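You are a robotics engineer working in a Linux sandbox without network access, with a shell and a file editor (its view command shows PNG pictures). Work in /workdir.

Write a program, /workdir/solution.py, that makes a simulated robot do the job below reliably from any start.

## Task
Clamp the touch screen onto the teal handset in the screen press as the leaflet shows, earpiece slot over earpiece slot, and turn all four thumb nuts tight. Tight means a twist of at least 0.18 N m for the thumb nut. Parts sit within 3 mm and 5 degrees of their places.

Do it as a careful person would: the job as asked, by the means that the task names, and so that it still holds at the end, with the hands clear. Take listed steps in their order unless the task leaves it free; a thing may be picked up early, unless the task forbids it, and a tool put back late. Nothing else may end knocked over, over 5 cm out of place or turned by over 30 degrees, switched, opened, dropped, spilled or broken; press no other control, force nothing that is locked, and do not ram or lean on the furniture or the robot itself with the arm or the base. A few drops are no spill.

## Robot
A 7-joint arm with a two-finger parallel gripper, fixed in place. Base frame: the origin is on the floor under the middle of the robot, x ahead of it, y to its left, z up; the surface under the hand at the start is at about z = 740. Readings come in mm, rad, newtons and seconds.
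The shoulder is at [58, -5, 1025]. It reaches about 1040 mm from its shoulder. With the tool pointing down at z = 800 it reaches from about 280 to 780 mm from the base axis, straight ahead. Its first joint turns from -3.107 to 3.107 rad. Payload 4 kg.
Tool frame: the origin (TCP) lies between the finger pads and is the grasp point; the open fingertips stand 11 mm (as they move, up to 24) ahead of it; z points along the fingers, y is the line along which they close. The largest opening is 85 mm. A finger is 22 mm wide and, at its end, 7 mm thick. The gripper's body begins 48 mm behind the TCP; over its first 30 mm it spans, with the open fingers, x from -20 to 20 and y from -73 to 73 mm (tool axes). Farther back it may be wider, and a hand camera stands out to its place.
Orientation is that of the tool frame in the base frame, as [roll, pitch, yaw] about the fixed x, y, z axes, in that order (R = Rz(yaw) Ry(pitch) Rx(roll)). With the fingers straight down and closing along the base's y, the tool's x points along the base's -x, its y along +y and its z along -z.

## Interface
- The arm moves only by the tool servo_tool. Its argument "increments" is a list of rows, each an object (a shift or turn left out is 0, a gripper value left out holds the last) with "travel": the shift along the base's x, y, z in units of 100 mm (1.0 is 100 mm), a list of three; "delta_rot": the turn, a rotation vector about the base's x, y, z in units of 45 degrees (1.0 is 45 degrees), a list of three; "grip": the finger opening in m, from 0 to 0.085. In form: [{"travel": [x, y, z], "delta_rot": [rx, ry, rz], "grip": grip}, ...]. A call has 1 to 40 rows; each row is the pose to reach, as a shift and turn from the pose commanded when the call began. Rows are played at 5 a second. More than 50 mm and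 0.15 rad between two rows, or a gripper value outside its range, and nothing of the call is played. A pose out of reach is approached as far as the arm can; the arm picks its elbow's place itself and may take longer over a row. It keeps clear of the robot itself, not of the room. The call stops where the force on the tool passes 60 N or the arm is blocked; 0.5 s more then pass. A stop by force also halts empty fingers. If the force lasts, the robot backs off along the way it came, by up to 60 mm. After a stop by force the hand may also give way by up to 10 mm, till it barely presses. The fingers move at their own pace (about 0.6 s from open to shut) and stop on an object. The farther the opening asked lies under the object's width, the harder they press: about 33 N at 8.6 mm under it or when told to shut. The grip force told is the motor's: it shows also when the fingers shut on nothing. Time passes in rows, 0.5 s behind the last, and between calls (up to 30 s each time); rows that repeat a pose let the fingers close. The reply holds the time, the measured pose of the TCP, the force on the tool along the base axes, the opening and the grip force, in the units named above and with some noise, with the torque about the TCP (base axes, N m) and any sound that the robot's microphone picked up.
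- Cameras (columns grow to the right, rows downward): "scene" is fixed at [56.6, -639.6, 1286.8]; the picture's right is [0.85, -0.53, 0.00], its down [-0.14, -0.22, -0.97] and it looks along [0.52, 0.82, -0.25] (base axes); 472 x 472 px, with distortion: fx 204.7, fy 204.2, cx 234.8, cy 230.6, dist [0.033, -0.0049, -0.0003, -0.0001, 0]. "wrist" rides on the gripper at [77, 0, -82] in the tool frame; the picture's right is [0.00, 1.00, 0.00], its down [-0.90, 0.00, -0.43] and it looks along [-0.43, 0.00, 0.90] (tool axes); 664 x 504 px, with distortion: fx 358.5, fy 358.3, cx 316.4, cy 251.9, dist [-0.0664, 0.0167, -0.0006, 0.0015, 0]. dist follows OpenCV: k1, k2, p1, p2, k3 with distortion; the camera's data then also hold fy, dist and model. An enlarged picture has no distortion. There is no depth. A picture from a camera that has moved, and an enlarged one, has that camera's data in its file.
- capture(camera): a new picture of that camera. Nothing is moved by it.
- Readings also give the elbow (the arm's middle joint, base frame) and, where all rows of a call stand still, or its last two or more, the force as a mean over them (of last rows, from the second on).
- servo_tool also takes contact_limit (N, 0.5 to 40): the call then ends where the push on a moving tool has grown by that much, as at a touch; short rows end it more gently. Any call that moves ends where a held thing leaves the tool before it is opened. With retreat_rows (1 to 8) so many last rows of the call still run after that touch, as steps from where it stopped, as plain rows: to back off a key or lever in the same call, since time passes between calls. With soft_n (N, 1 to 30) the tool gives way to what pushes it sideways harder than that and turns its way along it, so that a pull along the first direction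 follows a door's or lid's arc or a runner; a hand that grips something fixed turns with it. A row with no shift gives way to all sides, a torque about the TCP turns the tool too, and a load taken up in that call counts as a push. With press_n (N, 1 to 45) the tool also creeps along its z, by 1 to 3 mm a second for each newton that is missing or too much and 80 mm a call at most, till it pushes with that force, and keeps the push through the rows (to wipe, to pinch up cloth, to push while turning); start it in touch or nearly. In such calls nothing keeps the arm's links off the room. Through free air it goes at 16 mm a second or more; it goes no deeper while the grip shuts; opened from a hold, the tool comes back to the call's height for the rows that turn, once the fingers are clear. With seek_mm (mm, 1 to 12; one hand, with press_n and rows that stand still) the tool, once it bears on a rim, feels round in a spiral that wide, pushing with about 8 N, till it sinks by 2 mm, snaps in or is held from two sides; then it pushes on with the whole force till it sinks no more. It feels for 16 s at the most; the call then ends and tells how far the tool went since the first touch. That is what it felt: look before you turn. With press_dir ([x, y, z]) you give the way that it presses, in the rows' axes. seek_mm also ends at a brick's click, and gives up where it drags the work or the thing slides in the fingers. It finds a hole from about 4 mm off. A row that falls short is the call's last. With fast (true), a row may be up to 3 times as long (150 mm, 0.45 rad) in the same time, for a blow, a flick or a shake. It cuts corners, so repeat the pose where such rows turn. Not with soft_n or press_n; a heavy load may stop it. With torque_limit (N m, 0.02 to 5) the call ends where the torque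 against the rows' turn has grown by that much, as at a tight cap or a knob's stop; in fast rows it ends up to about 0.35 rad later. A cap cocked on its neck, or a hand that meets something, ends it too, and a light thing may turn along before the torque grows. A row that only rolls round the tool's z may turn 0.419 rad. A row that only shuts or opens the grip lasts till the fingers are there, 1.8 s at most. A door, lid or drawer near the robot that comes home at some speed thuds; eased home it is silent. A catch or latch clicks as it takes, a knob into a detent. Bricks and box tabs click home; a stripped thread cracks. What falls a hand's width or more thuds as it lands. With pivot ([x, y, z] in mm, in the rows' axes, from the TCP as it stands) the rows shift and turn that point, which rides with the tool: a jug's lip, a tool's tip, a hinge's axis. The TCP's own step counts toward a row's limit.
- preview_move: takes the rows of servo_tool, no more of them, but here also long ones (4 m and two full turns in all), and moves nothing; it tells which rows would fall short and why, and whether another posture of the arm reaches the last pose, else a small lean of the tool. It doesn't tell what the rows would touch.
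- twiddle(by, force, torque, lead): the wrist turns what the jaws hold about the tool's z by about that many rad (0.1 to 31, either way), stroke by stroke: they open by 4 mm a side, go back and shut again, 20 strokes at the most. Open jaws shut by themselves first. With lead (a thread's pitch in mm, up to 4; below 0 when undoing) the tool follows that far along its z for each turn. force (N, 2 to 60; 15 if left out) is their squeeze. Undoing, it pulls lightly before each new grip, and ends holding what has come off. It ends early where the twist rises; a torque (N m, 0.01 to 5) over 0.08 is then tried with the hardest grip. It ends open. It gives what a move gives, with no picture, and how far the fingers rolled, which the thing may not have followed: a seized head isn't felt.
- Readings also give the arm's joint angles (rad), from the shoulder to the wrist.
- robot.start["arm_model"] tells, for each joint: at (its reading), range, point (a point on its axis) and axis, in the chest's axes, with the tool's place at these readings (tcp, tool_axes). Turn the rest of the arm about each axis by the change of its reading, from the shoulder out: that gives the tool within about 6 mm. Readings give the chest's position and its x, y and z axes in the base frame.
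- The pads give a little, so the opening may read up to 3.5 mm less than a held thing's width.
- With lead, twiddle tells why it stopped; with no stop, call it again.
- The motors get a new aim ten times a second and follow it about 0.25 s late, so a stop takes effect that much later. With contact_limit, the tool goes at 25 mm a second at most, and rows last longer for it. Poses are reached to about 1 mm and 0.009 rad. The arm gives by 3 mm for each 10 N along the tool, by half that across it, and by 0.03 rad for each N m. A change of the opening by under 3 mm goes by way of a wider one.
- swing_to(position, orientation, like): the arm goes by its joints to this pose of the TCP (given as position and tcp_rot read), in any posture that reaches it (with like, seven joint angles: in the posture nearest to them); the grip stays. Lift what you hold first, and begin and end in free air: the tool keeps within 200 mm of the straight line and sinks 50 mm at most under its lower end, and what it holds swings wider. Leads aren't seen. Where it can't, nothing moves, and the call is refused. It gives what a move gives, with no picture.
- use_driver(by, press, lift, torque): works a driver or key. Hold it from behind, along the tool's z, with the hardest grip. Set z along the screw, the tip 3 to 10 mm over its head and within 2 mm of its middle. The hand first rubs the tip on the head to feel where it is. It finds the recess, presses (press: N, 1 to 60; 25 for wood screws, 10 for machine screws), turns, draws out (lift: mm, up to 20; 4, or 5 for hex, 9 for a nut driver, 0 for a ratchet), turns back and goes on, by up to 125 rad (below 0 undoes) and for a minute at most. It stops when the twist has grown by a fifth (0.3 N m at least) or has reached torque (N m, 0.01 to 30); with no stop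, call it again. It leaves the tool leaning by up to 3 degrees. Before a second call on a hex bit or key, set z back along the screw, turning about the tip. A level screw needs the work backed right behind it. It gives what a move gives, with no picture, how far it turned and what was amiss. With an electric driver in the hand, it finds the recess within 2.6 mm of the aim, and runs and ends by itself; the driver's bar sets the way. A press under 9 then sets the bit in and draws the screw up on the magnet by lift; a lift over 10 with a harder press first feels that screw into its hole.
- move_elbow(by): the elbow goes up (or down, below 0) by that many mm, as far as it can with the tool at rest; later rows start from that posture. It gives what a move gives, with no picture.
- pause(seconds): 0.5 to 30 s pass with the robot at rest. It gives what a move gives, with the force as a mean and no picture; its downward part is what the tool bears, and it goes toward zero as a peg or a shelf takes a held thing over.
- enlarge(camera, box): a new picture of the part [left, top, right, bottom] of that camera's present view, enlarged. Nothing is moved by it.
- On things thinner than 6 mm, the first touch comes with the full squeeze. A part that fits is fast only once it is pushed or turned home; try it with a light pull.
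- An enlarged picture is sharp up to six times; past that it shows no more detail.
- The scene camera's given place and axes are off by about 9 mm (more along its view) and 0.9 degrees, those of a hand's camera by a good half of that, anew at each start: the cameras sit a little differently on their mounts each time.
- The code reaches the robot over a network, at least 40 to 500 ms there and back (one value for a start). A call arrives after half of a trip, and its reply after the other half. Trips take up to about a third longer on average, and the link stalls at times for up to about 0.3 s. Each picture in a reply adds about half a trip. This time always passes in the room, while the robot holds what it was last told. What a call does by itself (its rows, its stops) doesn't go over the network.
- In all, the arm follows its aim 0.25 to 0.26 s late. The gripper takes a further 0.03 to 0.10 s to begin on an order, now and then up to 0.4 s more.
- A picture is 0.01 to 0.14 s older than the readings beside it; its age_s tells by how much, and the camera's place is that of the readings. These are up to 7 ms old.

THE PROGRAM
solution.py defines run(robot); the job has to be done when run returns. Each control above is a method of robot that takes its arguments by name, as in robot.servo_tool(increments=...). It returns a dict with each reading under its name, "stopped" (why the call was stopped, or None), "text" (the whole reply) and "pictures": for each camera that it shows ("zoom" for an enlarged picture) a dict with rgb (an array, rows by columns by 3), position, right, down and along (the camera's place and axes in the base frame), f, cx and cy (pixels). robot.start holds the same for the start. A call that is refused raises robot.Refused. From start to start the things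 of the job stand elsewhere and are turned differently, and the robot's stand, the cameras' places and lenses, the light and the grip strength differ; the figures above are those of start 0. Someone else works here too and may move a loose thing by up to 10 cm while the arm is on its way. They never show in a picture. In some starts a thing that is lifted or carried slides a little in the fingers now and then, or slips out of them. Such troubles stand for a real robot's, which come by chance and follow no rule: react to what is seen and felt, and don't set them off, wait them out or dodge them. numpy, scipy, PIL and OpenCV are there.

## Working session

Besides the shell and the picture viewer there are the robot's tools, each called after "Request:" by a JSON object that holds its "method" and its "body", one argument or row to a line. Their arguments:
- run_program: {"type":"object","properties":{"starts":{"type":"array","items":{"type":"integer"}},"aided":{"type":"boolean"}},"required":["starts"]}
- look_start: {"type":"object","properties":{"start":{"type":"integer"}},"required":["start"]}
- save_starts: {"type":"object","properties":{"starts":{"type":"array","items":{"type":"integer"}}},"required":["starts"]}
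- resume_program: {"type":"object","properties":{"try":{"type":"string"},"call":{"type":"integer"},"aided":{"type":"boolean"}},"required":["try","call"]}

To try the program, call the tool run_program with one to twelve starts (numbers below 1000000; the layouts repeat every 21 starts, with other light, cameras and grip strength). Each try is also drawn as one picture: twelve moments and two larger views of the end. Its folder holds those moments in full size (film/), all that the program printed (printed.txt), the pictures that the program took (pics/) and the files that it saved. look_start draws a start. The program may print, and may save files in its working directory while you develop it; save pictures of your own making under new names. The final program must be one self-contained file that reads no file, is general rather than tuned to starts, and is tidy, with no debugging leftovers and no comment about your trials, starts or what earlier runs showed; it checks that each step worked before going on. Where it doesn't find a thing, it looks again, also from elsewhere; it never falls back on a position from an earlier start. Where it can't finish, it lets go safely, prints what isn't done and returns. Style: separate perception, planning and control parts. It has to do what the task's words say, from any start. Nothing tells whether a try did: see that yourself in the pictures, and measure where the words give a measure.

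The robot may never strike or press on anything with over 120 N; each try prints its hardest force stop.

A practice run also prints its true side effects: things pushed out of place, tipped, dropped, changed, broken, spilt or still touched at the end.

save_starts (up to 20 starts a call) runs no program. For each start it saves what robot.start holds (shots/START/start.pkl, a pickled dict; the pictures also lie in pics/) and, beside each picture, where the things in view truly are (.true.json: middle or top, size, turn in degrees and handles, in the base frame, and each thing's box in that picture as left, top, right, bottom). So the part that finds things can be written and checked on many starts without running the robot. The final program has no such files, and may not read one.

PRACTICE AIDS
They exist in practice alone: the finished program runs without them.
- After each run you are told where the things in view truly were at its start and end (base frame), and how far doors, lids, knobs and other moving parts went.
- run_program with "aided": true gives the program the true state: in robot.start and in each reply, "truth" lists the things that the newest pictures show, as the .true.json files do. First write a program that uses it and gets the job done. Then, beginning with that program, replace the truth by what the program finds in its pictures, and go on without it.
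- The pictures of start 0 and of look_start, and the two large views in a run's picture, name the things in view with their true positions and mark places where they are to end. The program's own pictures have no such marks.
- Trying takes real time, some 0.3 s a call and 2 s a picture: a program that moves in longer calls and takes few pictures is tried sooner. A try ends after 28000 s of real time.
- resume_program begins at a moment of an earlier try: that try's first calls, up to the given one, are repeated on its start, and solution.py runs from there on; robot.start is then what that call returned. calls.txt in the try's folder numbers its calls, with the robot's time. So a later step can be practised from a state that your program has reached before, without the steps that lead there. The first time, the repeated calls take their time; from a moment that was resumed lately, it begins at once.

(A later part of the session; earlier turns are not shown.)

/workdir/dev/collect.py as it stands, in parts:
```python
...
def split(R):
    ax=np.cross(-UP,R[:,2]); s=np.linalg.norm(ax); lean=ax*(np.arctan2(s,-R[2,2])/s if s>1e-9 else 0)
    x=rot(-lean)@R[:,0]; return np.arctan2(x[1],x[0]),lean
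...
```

Request:
{"method": "run_program", "body": {
  "starts": [122,105,107,109,113,125,119],
  "aided": false
}}

```text
start 122: the program ran to its end; ended at 1559 s after 997 calls; force stops 0; side effects: none; picture: runs/037_start122/film.png
truly, at the start (base frame, mm): press base middle [337.0, 409.0, 779.0], turned 57.0 degrees; alignment mould middle [563.0, 377.0, 758.0], turned 50.0 degrees; glued teal handset middle [147.0, 540.0, 756.0], turned -42.0 degrees; touch screen middle [91.0, 479.0, 754.0], turned -42.0 degrees; silicone pad middle [259.0, 663.0, 756.0], turned -42.0 degrees; pressure plate middle [203.0, 602.0, 758.0], turned -42.0 degrees; clamp bar middle [708.0, 271.0, 750.0], turned -113.0 degrees; clamp bar middle [433.0, 258.0, 749.0], turned -69.0 degrees; nylon collar middle [614.0, 72.0, 749.0], turned -118.0 degrees; nylon collar middle [611.0, 222.0, 749.0], turned 79.0 degrees; nylon collar middle [657.0, 25.0, 744.0], turned 68.0 degrees; nylon collar middle [652.0, 240.0, 749.0], turned -30.0 degrees; thumb nut middle [325.0, 202.0, 746.0], turned 60.0 degrees; thumb nut middle [451.0, 122.0, 751.0], turned 136.0 degrees; thumb nut middle [364.0, 144.0, 749.0], turned -92.0 degrees; thumb nut middle [696.0, 78.0, 746.0], turned 34.0 degrees
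truly, at the end (base frame, mm): press base middle [335.0, 409.0, 779.0], turned 56.0 degrees; alignment mould middle [335.0, 410.0, 770.0], turned 57.0 degrees; glued teal handset middle [335.0, 410.0, 767.0], turned 57.0 degrees; silicone pad middle [336.0, 410.0, 776.0], turned -123.0 degrees; pressure plate middle [335.0, 409.0, 784.0], turned -123.0 degrees; clamp bar middle [314.0, 378.0, 795.0], turned -123.0 degrees; clamp bar middle [356.0, 441.0, 795.0], turned -123.0 degrees; nylon collar middle [357.0, 350.0, 806.0], turned -72.0 degrees; nylon collar middle [272.0, 407.0, 805.0], turned 129.0 degrees; nylon collar middle [399.0, 412.0, 805.0], turned 124.0 degrees; nylon collar middle [313.0, 469.0, 805.0], turned 5.0 degrees; thumb nut middle [357.0, 349.0, 817.0], turned 179.0 degrees; thumb nut middle [313.0, 470.0, 816.0], turned -135.0 degrees; thumb nut middle [400.0, 412.0, 816.0], turned 107.0 degrees; thumb nut middle [271.0, 407.0, 816.0], turned 162.0 degrees; leaflet middle [635.0, 619.0, 873.0], turned -50.0 degrees
Setback: the mould has left the fingers.
The mould is not where it was expected; looking for it.
In place: the mould on its pins.
In place: the handset in the mould.
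In place: the screen in the mould.
In place: the pad in the mould.
In place: the plate in the mould.
Setback: the bar has left the fingers.
The bar is not where it was expected; looking for it.
In place: clamp bar 1.
In place: clamp bar 2.
In place: collar 1.
In place: collar 2.
In place: collar 3.
In place: collar 4.
In place: nut 1.
In place: nut 2.
In place: nut 3.
In place: nut 4.
The screen is clamped and all four nuts are tight.

start 105: the program ran to its end; ended at 1550 s after 945 calls; force stops 0; side effects: none; picture: runs/037_start105/film.png
truly, at the start (base frame, mm): press base middle [586.0, 355.0, 779.0], turned -92.0 degrees; alignment mould middle [677.0, 125.0, 759.0], turned 175.0 degrees; glued teal handset middle [492.0, 619.0, 756.0], turned -92.0 degrees; touch screen middle [409.0, 623.0, 754.0], turned -92.0 degrees; silicone pad middle [658.0, 613.0, 756.0], turned -92.0 degrees; pressure plate middle [575.0, 616.0, 758.0], turned -92.0 degrees; clamp bar middle [421.0, 287.0, 746.0], turned -62.0 degrees; clamp bar middle [459.0, 93.0, 751.0], turned 89.0 degrees; nylon collar middle [415.0, -132.0, 744.0], turned -102.0 degrees; nylon collar middle [538.0, -2.0, 749.0], turned 169.0 degrees; nylon collar middle [474.0, 209.0, 748.0], turned 121.0 degrees; nylon collar middle [773.0, 234.0, 744.0], turned 27.0 degrees; thumb nut middle [529.0, -82.0, 746.0], turned 172.0 degrees; thumb nut middle [582.0, -85.0, 746.0], turned 135.0 degrees; thumb nut middle [664.0, -39.0, 751.0], turned 37.0 degrees; thumb nut middle [720.0, 17.0, 746.0], turned -144.0 degrees
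truly, at the end (base frame, mm): press base middle [586.0, 356.0, 779.0], turned -92.0 degrees; alignment mould middle [586.0, 356.0, 770.0], turned -92.0 degrees; glued teal handset middle [586.0, 356.0, 767.0], turned -92.0 degrees; silicone pad middle [586.0, 356.0, 776.0], turned -92.0 degrees; pressure plate middle [586.0, 356.0, 784.0], turned -92.0 degrees; clamp bar middle [584.0, 318.0, 795.0], turned -93.0 degrees; clamp bar middle [587.0, 394.0, 795.0], turned 88.0 degrees; nylon collar middle [533.0, 320.0, 806.0], turned 59.0 degrees; thumb nut middle [636.0, 316.0, 816.0], turned -53.0 degrees; thumb nut middle [532.0, 320.0, 816.0], turned -58.0 degrees; thumb nut middle [535.0, 396.0, 817.0], turned -124.0 degrees; thumb nut middle [639.0, 392.0, 816.0], turned -6.0 degrees; clamp parts board middle [525.0, 80.0, 742.0], turned -90.0 degrees; layer parts board middle [527.0, 618.0, 746.0], turned -92.0 degrees; leaflet middle [914.0, 326.0, 873.0], turned -90.0 degrees
In place: the mould on its pins.
In place: the handset in the mould.
In place: the screen in the mould.
In place: the pad in the mould.
In place: the plate in the mould.
Setback: the fingers missed the bar.
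The bar is not where it was expected; looking for it.
In place: clamp bar 1.
In place: clamp bar 2.
In place: collar 1.
In place: collar 2.
In place: collar 3.
In place: collar 4.
In place: nut 1.
In place: nut 2.
In place: nut 3.
In place: nut 4.
The screen is clamped and all four nuts are tight.

start 107: the program ran to its end; ended at 1638 s after 1008 calls; force stops 0; side effects: none; picture: runs/037_start107/film.png
truly, at the start (base frame, mm): press base middle [388.0, 457.0, 779.0], turned 134.0 degrees; alignment mould middle [656.0, 269.0, 759.0], turned 123.0 degrees; glued teal handset middle [95.0, 594.0, 756.0], turned -54.0 degrees; touch screen middle [28.0, 545.0, 754.0], turned -54.0 degrees; silicone pad middle [229.0, 692.0, 756.0], turned -54.0 degrees; pressure plate middle [162.0, 643.0, 758.0], turned -54.0 degrees; clamp bar middle [230.0, 347.0, 746.0], turned 27.0 degrees; clamp bar middle [362.0, 215.0, 751.0], turned 73.0 degrees; nylon collar middle [360.0, 115.0, 744.0], turned 77.0 degrees; nylon collar middle [441.0, 71.0, 748.0], turned 15.0 degrees; nylon collar middle [431.0, 318.0, 744.0], turned -134.0 degrees; nylon collar middle [552.0, 390.0, 749.0], turned 121.0 degrees; thumb nut middle [279.0, 197.0, 746.0], turned -133.0 degrees; thumb nut middle [516.0, 17.0, 747.0], turned 167.0 degrees; thumb nut middle [586.0, 446.0, 746.0], turned 11.0 degrees; thumb nut middle [581.0, 39.0, 746.0], turned -29.0 degrees
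truly, at the end (base frame, mm): press base middle [387.0, 458.0, 779.0], turned 133.0 degrees; alignment mould middle [387.0, 458.0, 770.0], turned -47.0 degrees; glued teal handset middle [387.0, 458.0, 767.0], turned 133.0 degrees; touch screen middle [387.0, 458.0, 772.0], turned 133.0 degrees; silicone pad middle [387.0, 458.0, 776.0], turned -47.0 degrees; pressure plate middle [387.0, 459.0, 784.0], turned -47.0 degrees; clamp bar middle [360.0, 486.0, 795.0], turned -47.0 degrees; clamp bar middle [413.0, 430.0, 795.0], turned 133.0 degrees; nylon collar middle [398.0, 521.0, 805.0], turned 30.0 degrees; thumb nut middle [451.0, 467.0, 816.0], turned 18.0 degrees; thumb nut middle [323.0, 450.0, 816.0], turned 6.0 degrees; thumb nut middle [398.0, 522.0, 816.0], turned 169.0 degrees; thumb nut middle [375.0, 395.0, 816.0], turned 99.0 degrees; leaflet middle [592.0, 640.0, 873.0], turned -45.0 degrees; layer parts board middle [123.0, 614.0, 746.0], turned -54.0 degrees; clamp parts board middle [527.0, 216.0, 742.0], turned -45.0 degrees
Setback: the mould has left the fingers.
The mould is not where it was expected; looking for it.
In place: the mould on its pins.
In place: the handset in the mould.
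In place: the screen in the mould.
In place: the pad in the mould.
In place: the plate in the mould.
In place: clamp bar 1.
In place: clamp bar 2.
In place: collar 1.
In place: collar 2.
In place: collar 3.
The collar is not where it was expected; looking for it.
In place: collar 4.
In place: nut 1.
In place: nut 2.
In place: nut 3.
In place: nut 4.
The screen is clamped and all four nuts are tight.

start 109: the program ran to its end; ended at 1456 s after 891 calls; force stops 0; side effects: none; picture: runs/037_start109/film.png
truly, at the start (base frame, mm): press base middle [344.0, 442.0, 779.0], turned -1.0 degrees; alignment mould middle [712.0, 419.0, 758.0], turned 157.0 degrees; glued teal handset middle [161.0, 674.0, 756.0], turned -42.0 degrees; touch screen middle [105.0, 612.0, 754.0], turned -42.0 degrees; silicone pad middle [271.0, 798.0, 756.0], turned -42.0 degrees; pressure plate middle [216.0, 736.0, 758.0], turned -42.0 degrees; clamp bar middle [469.0, 303.0, 751.0], turned 115.0 degrees; clamp bar middle [584.0, 526.0, 750.0], turned -44.0 degrees; nylon collar middle [551.0, 361.0, 749.0], turned -105.0 degrees; nylon collar middle [680.0, 168.0, 744.0], turned -91.0 degrees; nylon collar middle [689.0, 316.0, 749.0], turned -133.0 degrees; nylon collar middle [454.0, 173.0, 744.0], turned -43.0 degrees; thumb nut middle [609.0, 338.0, 751.0], turned -85.0 degrees; thumb nut middle [610.0, 268.0, 751.0], turned 138.0 degrees; thumb nut middle [518.0, 250.0, 751.0], turned 88.0 degrees; thumb nut middle [553.0, 192.0, 751.0], turned -28.0 degrees
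truly, at the end (base frame, mm): press base middle [341.0, 440.0, 779.0], turned -2.0 degrees; alignment mould middle [341.0, 439.0, 770.0], turned 178.0 degrees; glued teal handset middle [341.0, 439.0, 767.0], turned -2.0 degrees; silicone pad middle [341.0, 439.0, 776.0], turned 178.0 degrees; pressure plate middle [341.0, 439.0, 784.0], turned 178.0 degrees; clamp bar middle [379.0, 439.0, 795.0], turned 178.0 degrees; clamp bar middle [303.0, 441.0, 795.0], turned -2.0 degrees; nylon collar middle [377.0, 387.0, 806.0], turned -52.0 degrees; nylon collar middle [302.0, 389.0, 806.0], turned -89.0 degrees; thumb nut middle [378.0, 386.0, 816.0], turned 51.0 degrees; thumb nut middle [302.0, 389.0, 817.0], turned -44.0 degrees; thumb nut middle [381.0, 490.0, 816.0], turned -154.0 degrees; thumb nut middle [305.0, 493.0, 816.0], turned 89.0 degrees; clamp parts board middle [563.0, 321.0, 742.0], turned -45.0 degrees; layer parts board middle [184.0, 700.0, 746.0], turned -42.0 degrees
In place: the mould on its pins.
In place: the handset in the mould.
In place: the screen in the mould.
In place: the pad in the mould.
In place: the plate in the mould.
In place: clamp bar 1.
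In place: clamp bar 2.
In place: collar 1.
In place: collar 2.
In place: collar 3.
In place: collar 4.
In place: nut 1.
In place: nut 2.
In place: nut 3.
In place: nut 4.
The screen is clamped and all four nuts are tight.

start 113: the program ran to its end; ended at 1674 s after 922 calls; force stops 0; side effects: none; picture: runs/037_start113/film.png
truly, at the start (base frame, mm): press base middle [441.0, 418.0, 779.0], turned -129.0 degrees; alignment mould middle [671.0, 377.0, 758.0], turned 125.0 degrees; glued teal handset middle [154.0, 616.0, 756.0], turned -41.0 degrees; touch screen middle [100.0, 554.0, 754.0], turned -41.0 degrees; silicone pad middle [263.0, 742.0, 756.0], turned -41.0 degrees; pressure plate middle [208.0, 679.0, 758.0], turned -41.0 degrees; clamp bar middle [467.0, 290.0, 751.0], turned -45.0 degrees; clamp bar middle [467.0, 202.0, 751.0], turned 116.0 degrees; nylon collar middle [660.0, 250.0, 749.0], turned -111.0 degrees; nylon collar middle [591.0, 197.0, 749.0], turned -91.0 degrees; nylon collar middle [200.0, 398.0, 744.0], turned 74.0 degrees; nylon collar middle [547.0, 257.0, 749.0], turned 168.0 degrees; thumb nut middle [350.0, 307.0, 746.0], turned 102.0 degrees; thumb nut middle [672.0, 18.0, 746.0], turned 179.0 degrees; thumb nut middle [810.0, 234.0, 746.0], turned -35.0 degrees; thumb nut middle [666.0, 167.0, 749.0], turned -45.0 degrees
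truly, at the end (base frame, mm): press base middle [439.0, 417.0, 779.0], turned -130.0 degrees; alignment mould middle [439.0, 417.0, 770.0], turned -130.0 degrees; glued teal handset middle [440.0, 417.0, 767.0], turned -130.0 degrees; touch screen middle [439.0, 417.0, 772.0], turned -130.0 degrees; silicone pad middle [440.0, 417.0, 776.0], turned 50.0 degrees; pressure plate middle [440.0, 417.0, 784.0], turned -130.0 degrees; clamp bar middle [463.0, 446.0, 795.0], turned -130.0 degrees; clamp bar middle [415.0, 388.0, 795.0], turned 50.0 degrees; nylon collar middle [503.0, 412.0, 805.0], turned -86.0 degrees; nylon collar middle [376.0, 421.0, 805.0], turned 61.0 degrees; nylon collar middle [455.0, 355.0, 805.0], turned -175.0 degrees; thumb nut middle [424.0, 479.0, 816.0], turned -121.0 degrees; thumb nut middle [375.0, 421.0, 816.0], turned -24.0 degrees; thumb nut middle [503.0, 413.0, 816.0], turned 71.0 degrees; thumb nut middle [454.0, 354.0, 816.0], turned 126.0 degrees; clamp parts board middle [562.0, 251.0, 742.0], turned -45.0 degrees
Setback: the mould has left the fingers.
In place: the mould on its pins.
In place: the handset in the mould.
In place: the screen in the mould.
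In place: the pad in the mould.
In place: the plate in the mould.
In place: clamp bar 1.
In place: clamp bar 2.
In place: collar 1.
In place: collar 2.
In place: collar 3.
In place: collar 4.
In place: nut 1.
In place: nut 2.
In place: nut 3.
In place: nut 4.
Setback: nut 4 can't be made out on its stud.
The screen is clamped and all four nuts are tight.

start 125: the program ran to its end; ended at 1762 s after 918 calls; force stops 0; side effects: none; picture: runs/037_start125/film.png
truly, at the start (base frame, mm): press base middle [355.0, 616.0, 779.0], turned -32.0 degrees; alignment mould middle [575.0, 405.0, 759.0], turned -45.0 degrees; glued teal handset middle [92.0, 679.0, 756.0], turned -45.0 degrees; touch screen middle [33.0, 620.0, 754.0], turned -45.0 degrees; silicone pad middle [209.0, 796.0, 756.0], turned -45.0 degrees; pressure plate middle [150.0, 738.0, 758.0], turned -45.0 degrees; clamp bar middle [365.0, 371.0, 751.0], turned 120.0 degrees; clamp bar middle [651.0, 186.0, 746.0], turned 56.0 degrees; nylon collar middle [293.0, 431.0, 744.0], turned 134.0 degrees; nylon collar middle [452.0, 342.0, 749.0], turned -68.0 degrees; nylon collar middle [226.0, 460.0, 744.0], turned -58.0 degrees; thumb nut middle [449.0, 463.0, 750.0], turned 45.0 degrees; thumb nut middle [495.0, 355.0, 751.0], turned -51.0 degrees; thumb nut middle [489.0, 525.0, 746.0], turned -125.0 degrees; thumb nut middle [519.0, 113.0, 746.0], turned -50.0 degrees; layer parts board middle [117.0, 704.0, 746.0], turned -45.0 degrees
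truly, at the end (base frame, mm): press base middle [354.0, 617.0, 779.0], turned -32.0 degrees; alignment mould middle [354.0, 617.0, 770.0], turned 148.0 degrees; glued teal handset middle [354.0, 618.0, 767.0], turned -32.0 degrees; touch screen middle [354.0, 617.0, 772.0], turned -32.0 degrees; silicone pad middle [354.0, 618.0, 776.0], turned -32.0 degrees; pressure plate middle [354.0, 617.0, 784.0], turned -32.0 degrees; clamp bar middle [322.0, 637.0, 795.0], turned 148.0 degrees; clamp bar middle [387.0, 597.0, 795.0], turned 147.0 degrees; nylon collar middle [359.0, 554.0, 805.0], turned 179.0 degrees; thumb nut middle [359.0, 553.0, 816.0], turned -140.0 degrees; thumb nut middle [295.0, 593.0, 817.0], turned 164.0 degrees; clamp parts board middle [491.0, 322.0, 742.0], turned -45.0 degrees; layer parts board middle [117.0, 704.0, 746.0], turned -45.0 degrees; leaflet middle [567.0, 747.0, 873.0], turned -44.0 degrees
In place: the mould on its pins.
In place: the handset in the mould.
In place: the screen in the mould.
In place: the pad in the mould.
In place: the plate in the mould.
In place: clamp bar 1.
In place: clamp bar 2.
In place: collar 1.
In place: collar 2.
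In place: collar 3.
In place: collar 4.
In place: nut 1.
In place: nut 2.
In place: nut 3.
In place: nut 4.
The screen is clamped and all four nuts are tight.

start 119: the program ran to its end; ended at 1636 s after 908 calls; force stops 0; side effects: none; picture: runs/037_start119/film.png
truly, at the start (base frame, mm): press base middle [717.0, 212.0, 779.0], turned -85.0 degrees; alignment mould middle [728.0, -94.0, 759.0], turned -90.0 degrees; glued teal handset middle [544.0, 491.0, 756.0], turned -94.0 degrees; touch screen middle [461.0, 497.0, 754.0], turned -94.0 degrees; silicone pad middle [709.0, 478.0, 756.0], turned -94.0 degrees; pressure plate middle [627.0, 484.0, 758.0], turned -94.0 degrees; clamp bar middle [525.0, 37.0, 751.0], turned 125.0 degrees; clamp bar middle [502.0, 231.0, 746.0], turned -164.0 degrees; nylon collar middle [652.0, -262.0, 744.0], turned -151.0 degrees; nylon collar middle [493.0, 125.0, 744.0], turned -34.0 degrees; nylon collar middle [764.0, 15.0, 744.0], turned -83.0 degrees; nylon collar middle [553.0, -211.0, 744.0], turned 81.0 degrees; thumb nut middle [458.0, -103.0, 751.0], turned -66.0 degrees; thumb nut middle [382.0, 92.0, 746.0], turned -103.0 degrees; thumb nut middle [645.0, 71.0, 746.0], turned 73.0 degrees; thumb nut middle [784.0, 69.0, 746.0], turned -44.0 degrees
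truly, at the end (base frame, mm): press base middle [717.0, 213.0, 779.0], turned -85.0 degrees; alignment mould middle [718.0, 213.0, 770.0], turned 95.0 degrees; silicone pad middle [717.0, 214.0, 776.0], turned -85.0 degrees; pressure plate middle [718.0, 214.0, 784.0], turned -85.0 degrees; clamp bar middle [714.0, 250.0, 795.0], turned 95.0 degrees; clamp bar middle [720.0, 175.0, 795.0], turned 95.0 degrees; nylon collar middle [669.0, 171.0, 806.0], turned -85.0 degrees; thumb nut middle [772.0, 179.0, 816.0], turned 41.0 degrees; thumb nut middle [766.0, 255.0, 816.0], turned 152.0 degrees; thumb nut middle [662.0, 246.0, 817.0], turned -130.0 degrees; thumb nut middle [669.0, 171.0, 816.0], turned 46.0 degrees; clamp parts board middle [575.0, -71.0, 742.0], turned -90.0 degrees; layer parts board middle [579.0, 488.0, 746.0], turned -94.0 degrees; leaflet middle [949.0, 208.0, 873.0], turned -96.0 degrees
In place: the mould on its pins.
In place: the handset in the mould.
In place: the screen in the mould.
In place: the pad in the mould.
In place: the plate in the mould.
In place: clamp bar 1.
In place: clamp bar 2.
In place: collar 1.
In place: collar 2.
In place: collar 3.
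In place: collar 4.
In place: nut 1.
In place: nut 2.
Setback: the nut lies askew in the fingers.
In place: nut 3.
In place: nut 4.
The screen is clamped and all four nuts are tight.
```

```bash
cd /workdir; cat dev/sheet.py; cat dev/missed.py; ls runs/037_start122 | head; ls runs/037_start122/pics | wc -l
```

```text
exec(open('/workdir/dev/bench_lib.py').read())
import json
# usage: out run:x,y,yaw ...   top views in the base's frame (earpiece belongs on the left)
rows=[]
for arg in sys.argv[2:]:
    run,c=arg.split(':'); x,y,yaw=map(float,c.split(',')); B=flat_pose(x,y,740,yaw*DEG)
    pics=sorted(glob.glob(f'/workdir/runs/{run}/pics/*_zoom.png')+glob.glob(f'/workdir/runs/{run}/pics/*_wrist.png'),key=lambda p:int(p.split('/')[-1].split('_')[0]))
    def top(p,z,half=(100,70),s=2.0):
        j=json.load(open(p[:-3]+'json')); im=cv2.imread(p)
        gx,gy=np.meshgrid(np.arange(-half[0],half[0],1/s),np.arange(half[1],-half[1],-1/s)); P=apply(B,np.dstack([gx,gy,np.full(gx.shape,z)]))-np.array(j['position'])
        d=P@np.array(j['along']); u=j['f']*(P@np.array(j['right']))/d+j['cx']; v=j['f']*(P@np.array(j['down']))/d+j['cy']
        return cv2.remap(im,u.astype(np.float32),v.astype(np.float32),cv2.INTER_LINEAR)
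    num=lambda p:int(p.split('/')[-1].split('_')[0]); seats=[]
    def aim(p):
        j=json.load(open(p[:-3]+'json')); o=np.array(j['position']); im=cv2.imread(p); h,w=im.shape[:2]
        r=np.array(j['along'])+(w/2-j['cx'])/j['f']*np.array(j['right'])+(h/2-j['cy'])/j['f']*np.array(j['down']); return np.linalg.norm((o+r*(770-o[2])/r[2])[:2]-(x,y))
    for a,b,c in zip(pics[28:],pics[29:],pics[30:]):
        if num(b)==num(a)+1 and 'zoom' in c and aim(c)<45 and num(c)-num(b)>3: seats.append(c)
        if len(seats)==4: break
    ims=[top(p,z) for p,z in zip(seats,(24,31,34,40))]
    ims+=[np.zeros((280,400,3),np.uint8)]*(4-len(ims))
    cv2.putText(ims[0],run,(3,18),0,0.6,(255,255,255),2); rows.append(cv2.resize(np.hstack(ims),None,fx=0.66,fy=0.66,interpolation=cv2.INTER_AREA))
cv2.imwrite(f'/workdir/view/{sys.argv[1]}.png',np.vstack(rows))
exec(open('/workdir/dev/bench_lib.py').read())
import json
# the three pictures round each search: last look before the miss and the first looks after it
rows=[]
for run in sys.argv[2:]:
    pics=sorted(glob.glob(f'/workdir/runs/{run}/pics/*_zoom.png')+glob.glob(f'/workdir/runs/{run}/pics/*_wrist.png'),key=lambda p:int(p.split('/')[-1].split('_')[0]))
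    ks=[k for k in range(34,len(pics)-4) if all('wrist' in p for p in pics[k:k+4]) and 'zoom' in pics[k-1]]
    print(run,[pics[k].split('/')[-1] for k in ks]); k=ks[-1]
    ims=[]
    for p in pics[k-6:k-4]+pics[k-2:k-1]+pics[k:k+1]+pics[k+4:k+5]:
        im=cv2.resize(cv2.imread(p),(266,202)); cv2.putText(im,p.split('/')[-1][:-4],(3,18),0,0.6,(0,255,255),2); ims.append(im)
    rows.append(np.hstack(ims))
cv2.imwrite(f'/workdir/view/{sys.argv[1]}.png',np.vstack(rows))
calls.txt
film
film.png
pics
printed.txt
solution.py
422
```

```bash
cd /workdir; python3 dev/sheet.py s037a 037_start122:335,409,56 037_start105:586,356,-92 037_start107:387,458,133 037_start109:341,440,-2; python3 dev/sheet.py s037b 037_start113:439,417,-130 037_start125:354,617,-32 037_start119:717,213,-85; ls view | grep s037
```

```text
s037a.png
s037b.png
```

View /workdir/view/s037a.png

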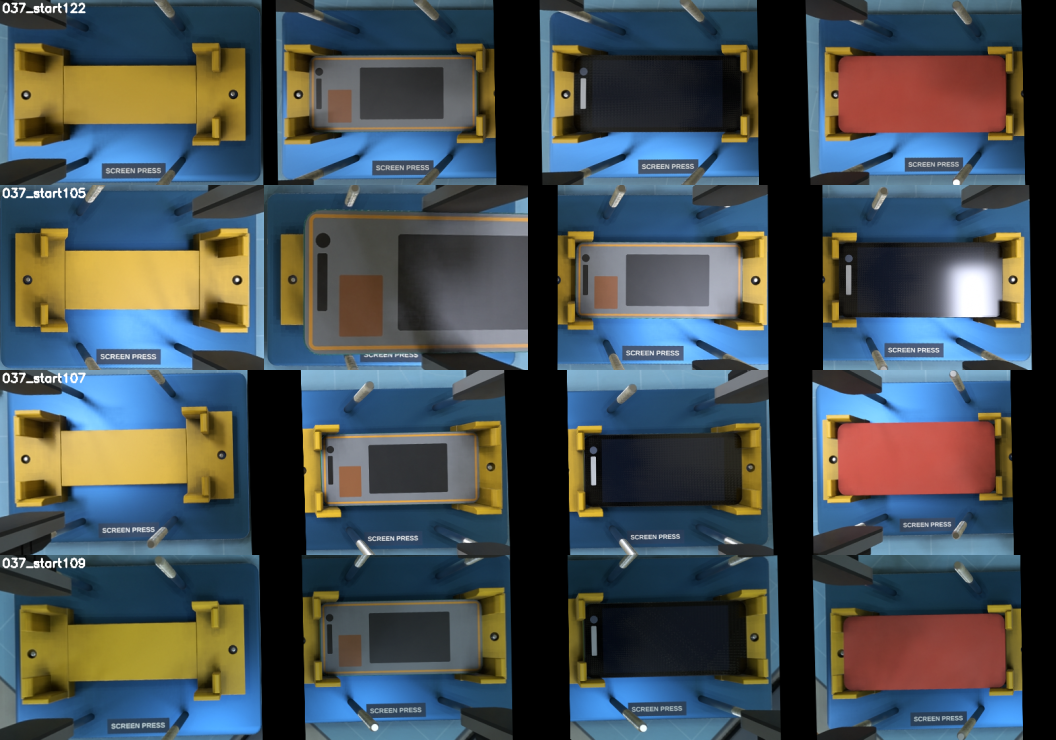

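View /workdir/view/s037b.png

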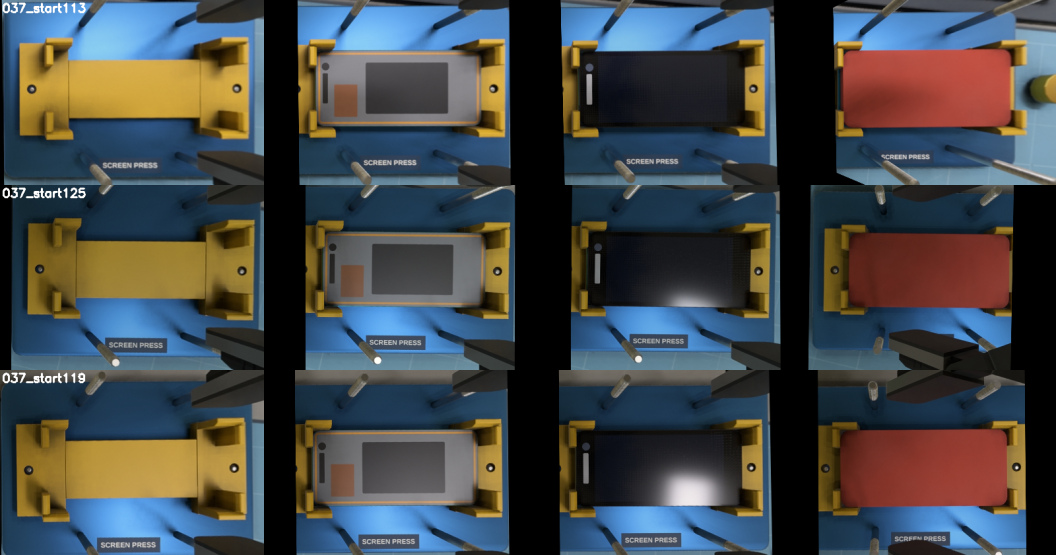

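View /workdir/runs/037_start125/film.png

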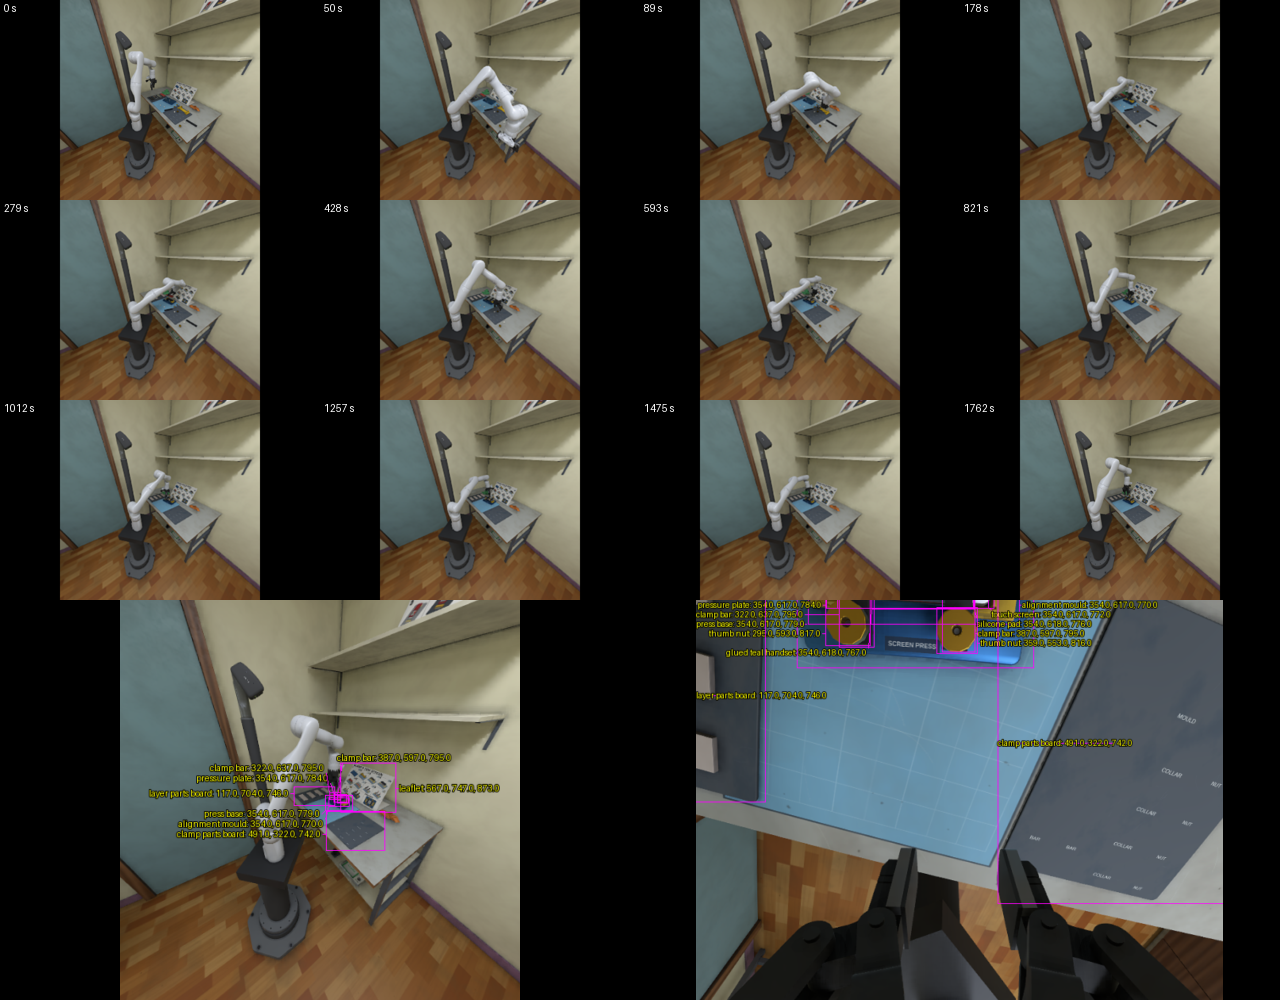

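View /workdir/runs/037_start113/film.png

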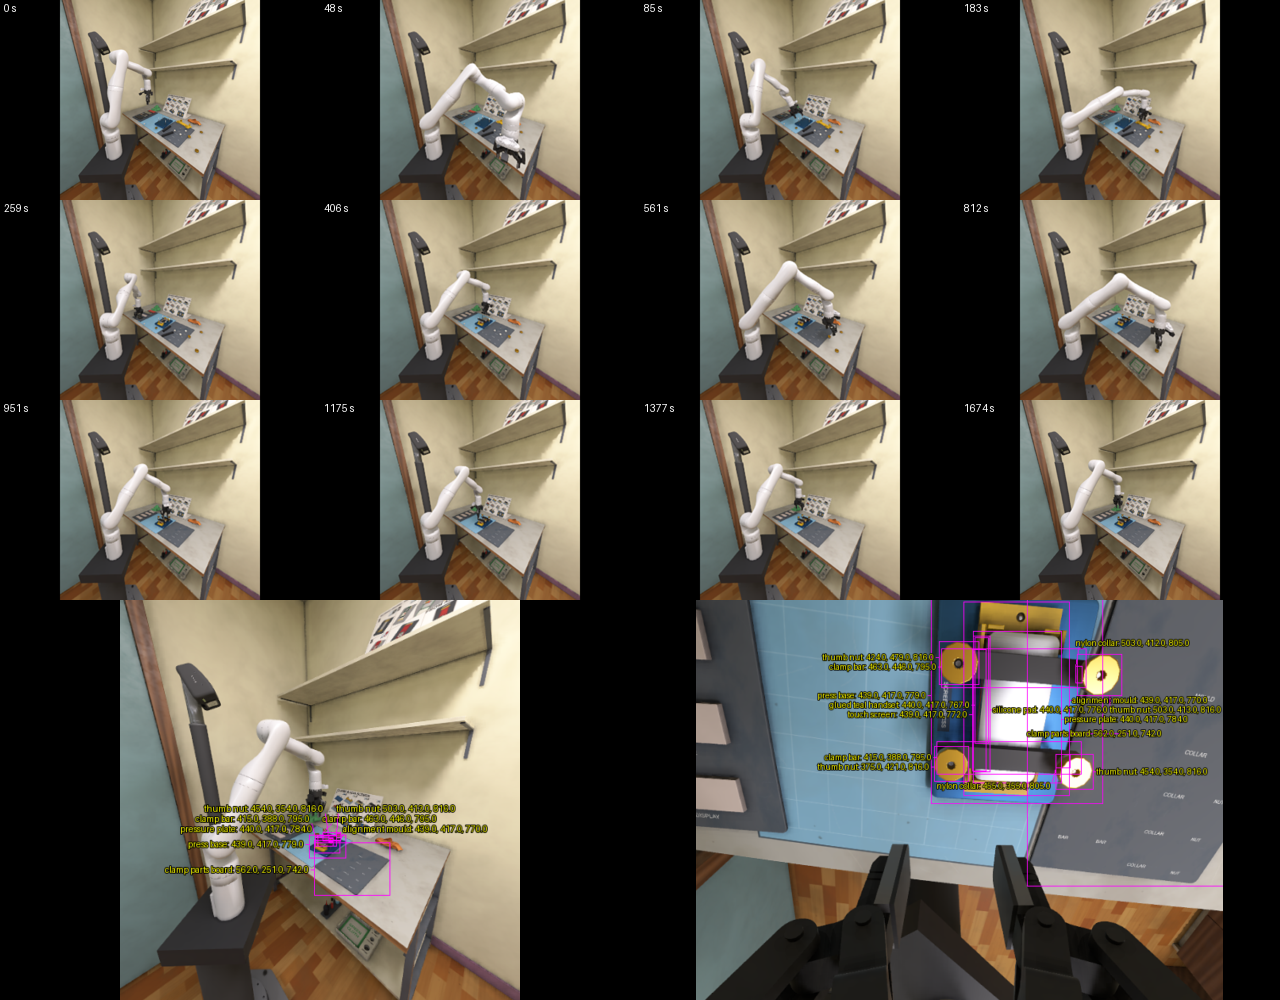

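```bash
cd /workdir; cat src/v_nuts.py; tail -30 runs/037_start125/calls.txt | cut -c1-220; ls runs/037_start125/film; ls runs/037_start125/pics | tail -12
```

```text
LEAD = 1.0 / (2 * np.pi)  # mm that a nut sinks per rad


@dataclass
class Thread:
    """A nut on its stud, and the height of its underside in the base's frame."""
    seat: Seat
    height: float
    tight: bool = False

    def pose(self, bench):
        return bench.base.T @ pose((*self.seat.T[:2, 3], self.height))

    @property
    def way(self):
        """How far the nut stands over its seat."""
        return self.height - self.seat.T[2, 3]


class Spanner:
    """Turns the thumb nuts with the fingers, stroke by stroke."""

    OPEN = 38.0
    TOUCH, SNUG, TIGHT, HARDEST = 0.08, 0.15, 0.28, 0.45  # N m; a weak grip slips short of the last of these

    def __init__(self, arm, bench, scout, hand):
        self.arm, self.bench, self.scout, self.hand = arm, bench, scout, hand

    def stroke_at(self, place):
        stroke = plan_stroke(place, self.bench)
        if stroke is None:
            raise Setback("a stud is out of reach")
        return stroke

    def twist(self, nut, angle, pace, lead=LEAD, **options):
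        """Turns the hand clockwise about a nut's axis, by a pace (rad) a row. Returns how far, and if all the way."""
        start, axis = self.arm.aim, nut[:3, 2]
        count = int(np.ceil(abs(angle) / pace))
        poses = [shifted(turned_about(start, nut[:3, 3], -axis * a), -axis * a * lead)
                 for a in np.linspace(0, angle, count + 1)[1:]]
        whole = self.arm.follow(poses, twist=1.02 * pace, **options)
        half = count // 2
        return angle * (half + 1) / count - turn_vector(self.arm.pose @ inverse(poses[half])) @ axis, whole

    def engage(self, seat, target, stroke):
        """Sets the held nut on its stud and turns it until it stays under a light pull. Returns the nut, let go of."""
        arm, hand = self.arm, self.hand
        for attempt in range(3):
            tool, _ = hand.line_up(seat, target)
            place = self.scout.place_of(seat)
            if not arm.lower(shifted(tool, UP * (THREAD_TOP - 2.5 - seat.T[2, 3])), 5, 3.8) or attempt:
                hand.seek()
            arm.bear(5, 4.0)
            hand.check_load()
            turned, whole = self.twist(place, stroke.heading(place, arm.aim) - stroke.end, 0.13, torque_limit=self.SNUG)
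            if not whole:
                self.twist(place, -max(turned, 0.2), 0.13)
            elif arm.bear(-6, 2.5):
                arm.bear(0, 2.5)
                nut = hand.leave()
                self.scout.track_press()
                nut.T = Thread(seat, THREAD_TOP - turned * LEAD).pose(self.bench)
                return nut
            hand.draw_out()
        raise Setback("the nut doesn't take the thread")

    def approach(self, thread, angle):
        """Brings the open fingers round a nut, to turn it by an angle. Returns the stroke and the nut's height."""
        arm, bench = self.arm, self.bench
        if thread.way < -4:
            raise Failure(f"{thread.seat.label} turns and turns without getting tight")
        stroke = self.stroke_at(thread.pose(bench))
        heading = stroke.beginning(angle)
        arm.travel(stroke.tool(thread.pose(bench), heading), bench, grip=self.OPEN)
        self.scout.track_press()
        height = self.seen_height(thread)
        if arm.feel(stroke.tool(thread.pose(bench), heading), 6) > 4:
            raise Setback("the fingers met something beside a nut")
        return stroke, height

    def seen_height(self, thread):
        nut = self.scout.sight_on_stud(thread.pose(self.bench))
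        if not nut.sure:
            raise Setback(f"{thread.seat.label} can't be made out on its stud")
        return (inverse(self.bench.base.T) @ nut.part.T)[2, 3]

    def turn(self, thread, stroke, angle, torque, pace):
        """Turns a nut that is between the fingers by an angle at most. Returns how far, and whether it resisted."""
        arm, total = self.arm, 0.0
        quick = 0.4 if stroke.pitch == 0 else 0.13
        while total < angle - 0.1:
            nut, start = thread.pose(self.bench), stroke.beginning(angle - total)
            if arm.opening < self.OPEN - 3:
                arm.grip(self.OPEN)
            back = stroke.heading(nut, arm.aim) - start
            if abs(back) > 0.05:
                self.twist(nut, back, quick, lead=0)
            arm.settle(stroke.tool(nut, start), tolerance=0.6, tries=3)
            if not self.hand.close_on(NUT):
                arm.grip(self.OPEN)
                raise Setback("the fingers missed a nut on its stud")
            sweep = min(angle - total, start - stroke.end)
            turned, whole = self.twist(nut, sweep, min(pace, quick), torque_limit=torque)
            total += turned
            thread.height -= turned * LEAD
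            if not whole:
                return total, True
        return total, False

    def let_go(self):
        self.arm.grip(self.OPEN)
        self.hand.rise()

    def run_down(self, thread):
        """Spins a nut down to just over its collar. Tells whether it has followed the fingers there."""
        angle = (thread.way - 0.1) / LEAD
        stroke, before = self.approach(thread, angle)
        turned, _ = self.turn(thread, stroke, angle, self.SNUG, 0.4)
        self.let_go()
        self.scout.track_press()
        lag = turned * LEAD - (before - self.seen_height(thread))
        if lag > 1.5:
            thread.height += lag
        return thread.way < 1.2

    def bed_down(self, thread):
        """Turns a nut on until it just bears on its collar. Tells whether it does."""
        stroke, _ = self.approach(thread, 2 * np.pi)
        _, bears = self.turn(thread, stroke, 2 * np.pi, self.TOUCH, 0.1)
        self.let_go()
        return bears

    def tighten(self, thread):
        """Turns a nut until it resists, and gives it a last hard twist. Tells whether it was tight before already."""
        was_tight, angle = thread.tight, 0.9 if thread.tight else 2 * np.pi
        stroke, _ = self.approach(thread, angle)
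        _, thread.tight = self.turn(thread, stroke, angle, self.TIGHT, 0.08)
        if thread.tight:
            self.turn(replace(thread), stroke, 1.2, self.HARDEST, 0.05)
        self.let_go()
        return was_tight and thread.tight
889 1718.3 s servo_tool
890 1719.5 s servo_tool
891 1721.2 s servo_tool
892 1722.5 s servo_tool
893 1724.1 s servo_tool
894 1725.1 s servo_tool
895 1726.2 s servo_tool
896 1727.2 s servo_tool
897 1728.5 s servo_tool
898 1731.6 s servo_tool
899 1732.8 s servo_tool
900 1734.2 s servo_tool
901 1736.3 s servo_tool
902 1736.6 s enlarge
903 1737.2 s enlarge
904 1740.2 s servo_tool
905 1741.2 s servo_tool
906 1742.3 s servo_tool
907 1743.5 s servo_tool
908 1744.8 s servo_tool
909 1746.5 s servo_tool
910 1747.8 s servo_tool
911 1749.2 s servo_tool
912 1750.5 s servo_tool
913 1751.7 s servo_tool
914 1756.5 s servo_tool
915 1757.8 s servo_tool
916 1759.0 s servo_tool
917 1760.1 s servo_tool
918 1761.9 s servo_tool
00_0s.png
01_50s.png
02_89s.png
03_178s.png
04_279s.png
05_428s.png
06_593s.png
07_821s.png
08_1012s.png
09_1257s.png
10_1475s.png
11_1762s.png
932_zoom.json
932_zoom.png
933_zoom.json
933_zoom.png
950_zoom.json
950_zoom.png
951_zoom.json
951_zoom.png
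966_zoom.json
966_zoom.png
967_zoom.json
967_zoom.png
```

```bash
cd /workdir; cat > dev/last.py <<'E'
import sys,glob,cv2,numpy as np
rows=[]
for run in sys.argv[2:]:
    pics=sorted(glob.glob(f'/workdir/runs/{run}/pics/*_zoom.png'),key=lambda p:int(p.split('/')[-1].split('_')[0]))[-8:]
    ims=[]
    for p in pics:
        im=cv2.resize(cv2.imread(p),(300,228)); cv2.putText(im,p.split('/')[-1][:-4],(3,18),0,0.6,(0,255,255),2); ims.append(im)
    rows+= [np.hstack(ims[0::2]),np.hstack(ims[1::2])]
cv2.imwrite(f'/workdir/view/{sys.argv[1]}.png',np.vstack(rows))
E
python3 dev/last.py l125 037_start125; python3 dev/missed.py m037 037_start105 037_start107; cat src/w_job.py | sed -n 1,260p
```

```text
037_start105 ['279_wrist.png']
037_start107 ['112_wrist.png', '400_wrist.png', '413_wrist.png']


# ======================================================================================
# The job
# ======================================================================================

class Job:
    """Works through the leaflet, looking again and trying anew after each setback."""

    TRIES = 16

    def __init__(self, robot):
        self.arm, self.bench = Arm(robot), Bench(table=740.0)
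        self.scout = Scout(self.arm, self.bench)
        self.hand = Hand(self.arm, self.bench, self.scout)
        self.spanner = Spanner(self.arm, self.bench, self.scout, self.hand)
        self.todo, self.threads = leaflet_steps(), []
        self.drags = []  # the shifts tried on the part whose turn it is

    @property
    def wanted(self):
        return Counter(seat.shape for seat in self.todo)

    def persist(self, step, *arguments):
        """Repeats a step until it tells that it is done."""
        for _ in range(self.TRIES):
            try:
                self.free_hand()
                if self.scout.base_in_doubt:
                    self.scout.locate_base(self.wanted)
                if step(*arguments):
                    return
            except Setback as setback:
                print(f"Setback: {setback}.")
            self.scout.base_in_doubt = self.scout.base_in_doubt or self.bench.base is not None
        raise Failure("a step has failed too often")

    def free_hand(self):
        self.hand.check_load()
        if self.hand.load is not None:
            self.hand.park()
        elif self.arm.state["gripper_force"] > 5:
            self.arm.grip(self.arm.opening + 12)
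        self.hand.rise()

    def get_ready(self):
        self.arm.unfold()
        self.scout.survey({**self.wanted, BASE: 1})
        self.scout.base_in_doubt = True
        return True

    def fill(self, seat):
        """One try at a seat. A part that can't go there as it lies is set down elsewhere for the next try."""
        bench, scout, hand, shape = self.bench, self.scout, self.hand, seat.shape
        part, place = scout.locate(shape, self.wanted), scout.place_of(seat)
        if fills(part, place):
            return self.accept(seat, part)
        if shape is NUT:
            stroke = self.spanner.stroke_at(place)
            grasp = plan_transfer(part, [spun(place, stroke.start)], bench, exact=True, pitches=[stroke.pitch])
        else:
            grasp = plan_transfer(part, equal_poses(shape, place), bench, exact=True)
        if grasp is None:
            self.move_aside(part)
            return False
        hand.pick(part, grasp)
        part = self.spanner.engage(seat, grasp.target, stroke) if shape is NUT else hand.insert(seat, grasp.target)
        seen = scout.sight_in_seat(shape, part.T)
        placed = seen.sure and fills(seen.part, scout.place_of(seat))
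        if seen.sure and not (placed and shape is NUT):
            part.T = seen.part.T
        return placed and self.accept(seat, part)

    def move_aside(self, part):
        """Sets a part down on a free place; failing that, the part that blocks it; failing that, draws it out."""
        bench = self.bench
        if self.set_down_elsewhere(part):
            return
        blocking = blocking_part(part, bench)
        if blocking is not None:
            bench.loose.sort(key=lambda other: other is not blocking)
            if self.set_down_elsewhere(self.scout.locate(blocking.shape, self.wanted)):
                return
        drag = plan_drag(part, bench, self.drags)
        bench.bumps.clear()
        if drag is None:
            bench.loose.sort(key=lambda other: other is part)
            raise Setback(f"the hand can't get at the {part.shape.name}")
        self.drags.append(drag[1])
        self.hand.drag(part, *drag)

    def set_down_elsewhere(self, part):
        grasp = plan_righting(part, self.bench)
        if grasp is not None:
            self.hand.pick(part, grasp)
            self.hand.park(grasp.target)
        return grasp is not None

    def accept(self, seat, part):
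        bench = self.bench
        found = inverse(bench.base.T) @ part.T
        if seat.shape is NUT:
            self.threads.append(Thread(seat, min(found[2, 3], THREAD_TOP)))
        T = found if seat.shape is MOULD else seat.T
        bench.built.append(Part(seat.shape, flat_pose(*T[:2, 3], seat.T[2, 3], yaw_of(T))))
        bench.loose = [other for other in bench.loose if other is not part]
        bench.bumps.clear()
        self.drags.clear()
        self.todo.remove(seat)
        print(f"In place: {seat.label}.")
        return True

    def tighten(self):
        """Goes crosswise from nut to nut, until a round finds them all tight, as they were left."""
        for _ in range(3):
            if all([self.spanner.tighten(thread) for thread in self.threads]):
                return True
        return False

    def work(self):
        self.persist(self.get_ready)
        while self.todo:
            self.persist(self.fill, self.todo[0])
        for thread in self.threads:
            self.persist(self.spanner.run_down, thread)
        for thread in self.threads:
            self.persist(self.spanner.bed_down, thread)
        self.persist(self.tighten)

    def stand_clear(self):
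        try:
            self.free_hand()
            azimuth, distance, *_ = to_polar(self.arm.aim)
            self.arm.travel(from_polar(azimuth, min(distance, 520), self.bench.table + 220), self.bench)
        except Setback as setback:
            print(f"The hand could not be taken clear: {setback}.")

    def left_undone(self):
        tight = [thread.seat for thread in self.threads if thread.tight]
        return [seat.label for seat in self.todo] + (["tightening the nuts"] if len(tight) < len(STUDS) else [])


def run(robot):
    job = Job(robot)
    try:
        job.work()
    except Failure as failure:
        print(f"Stopping: {failure}.")
    job.stand_clear()
    undone = job.left_undone()
    print(f"Not done: {', '.join(undone)}." if undone else "The screen is clamped and all four nuts are tight.")
```

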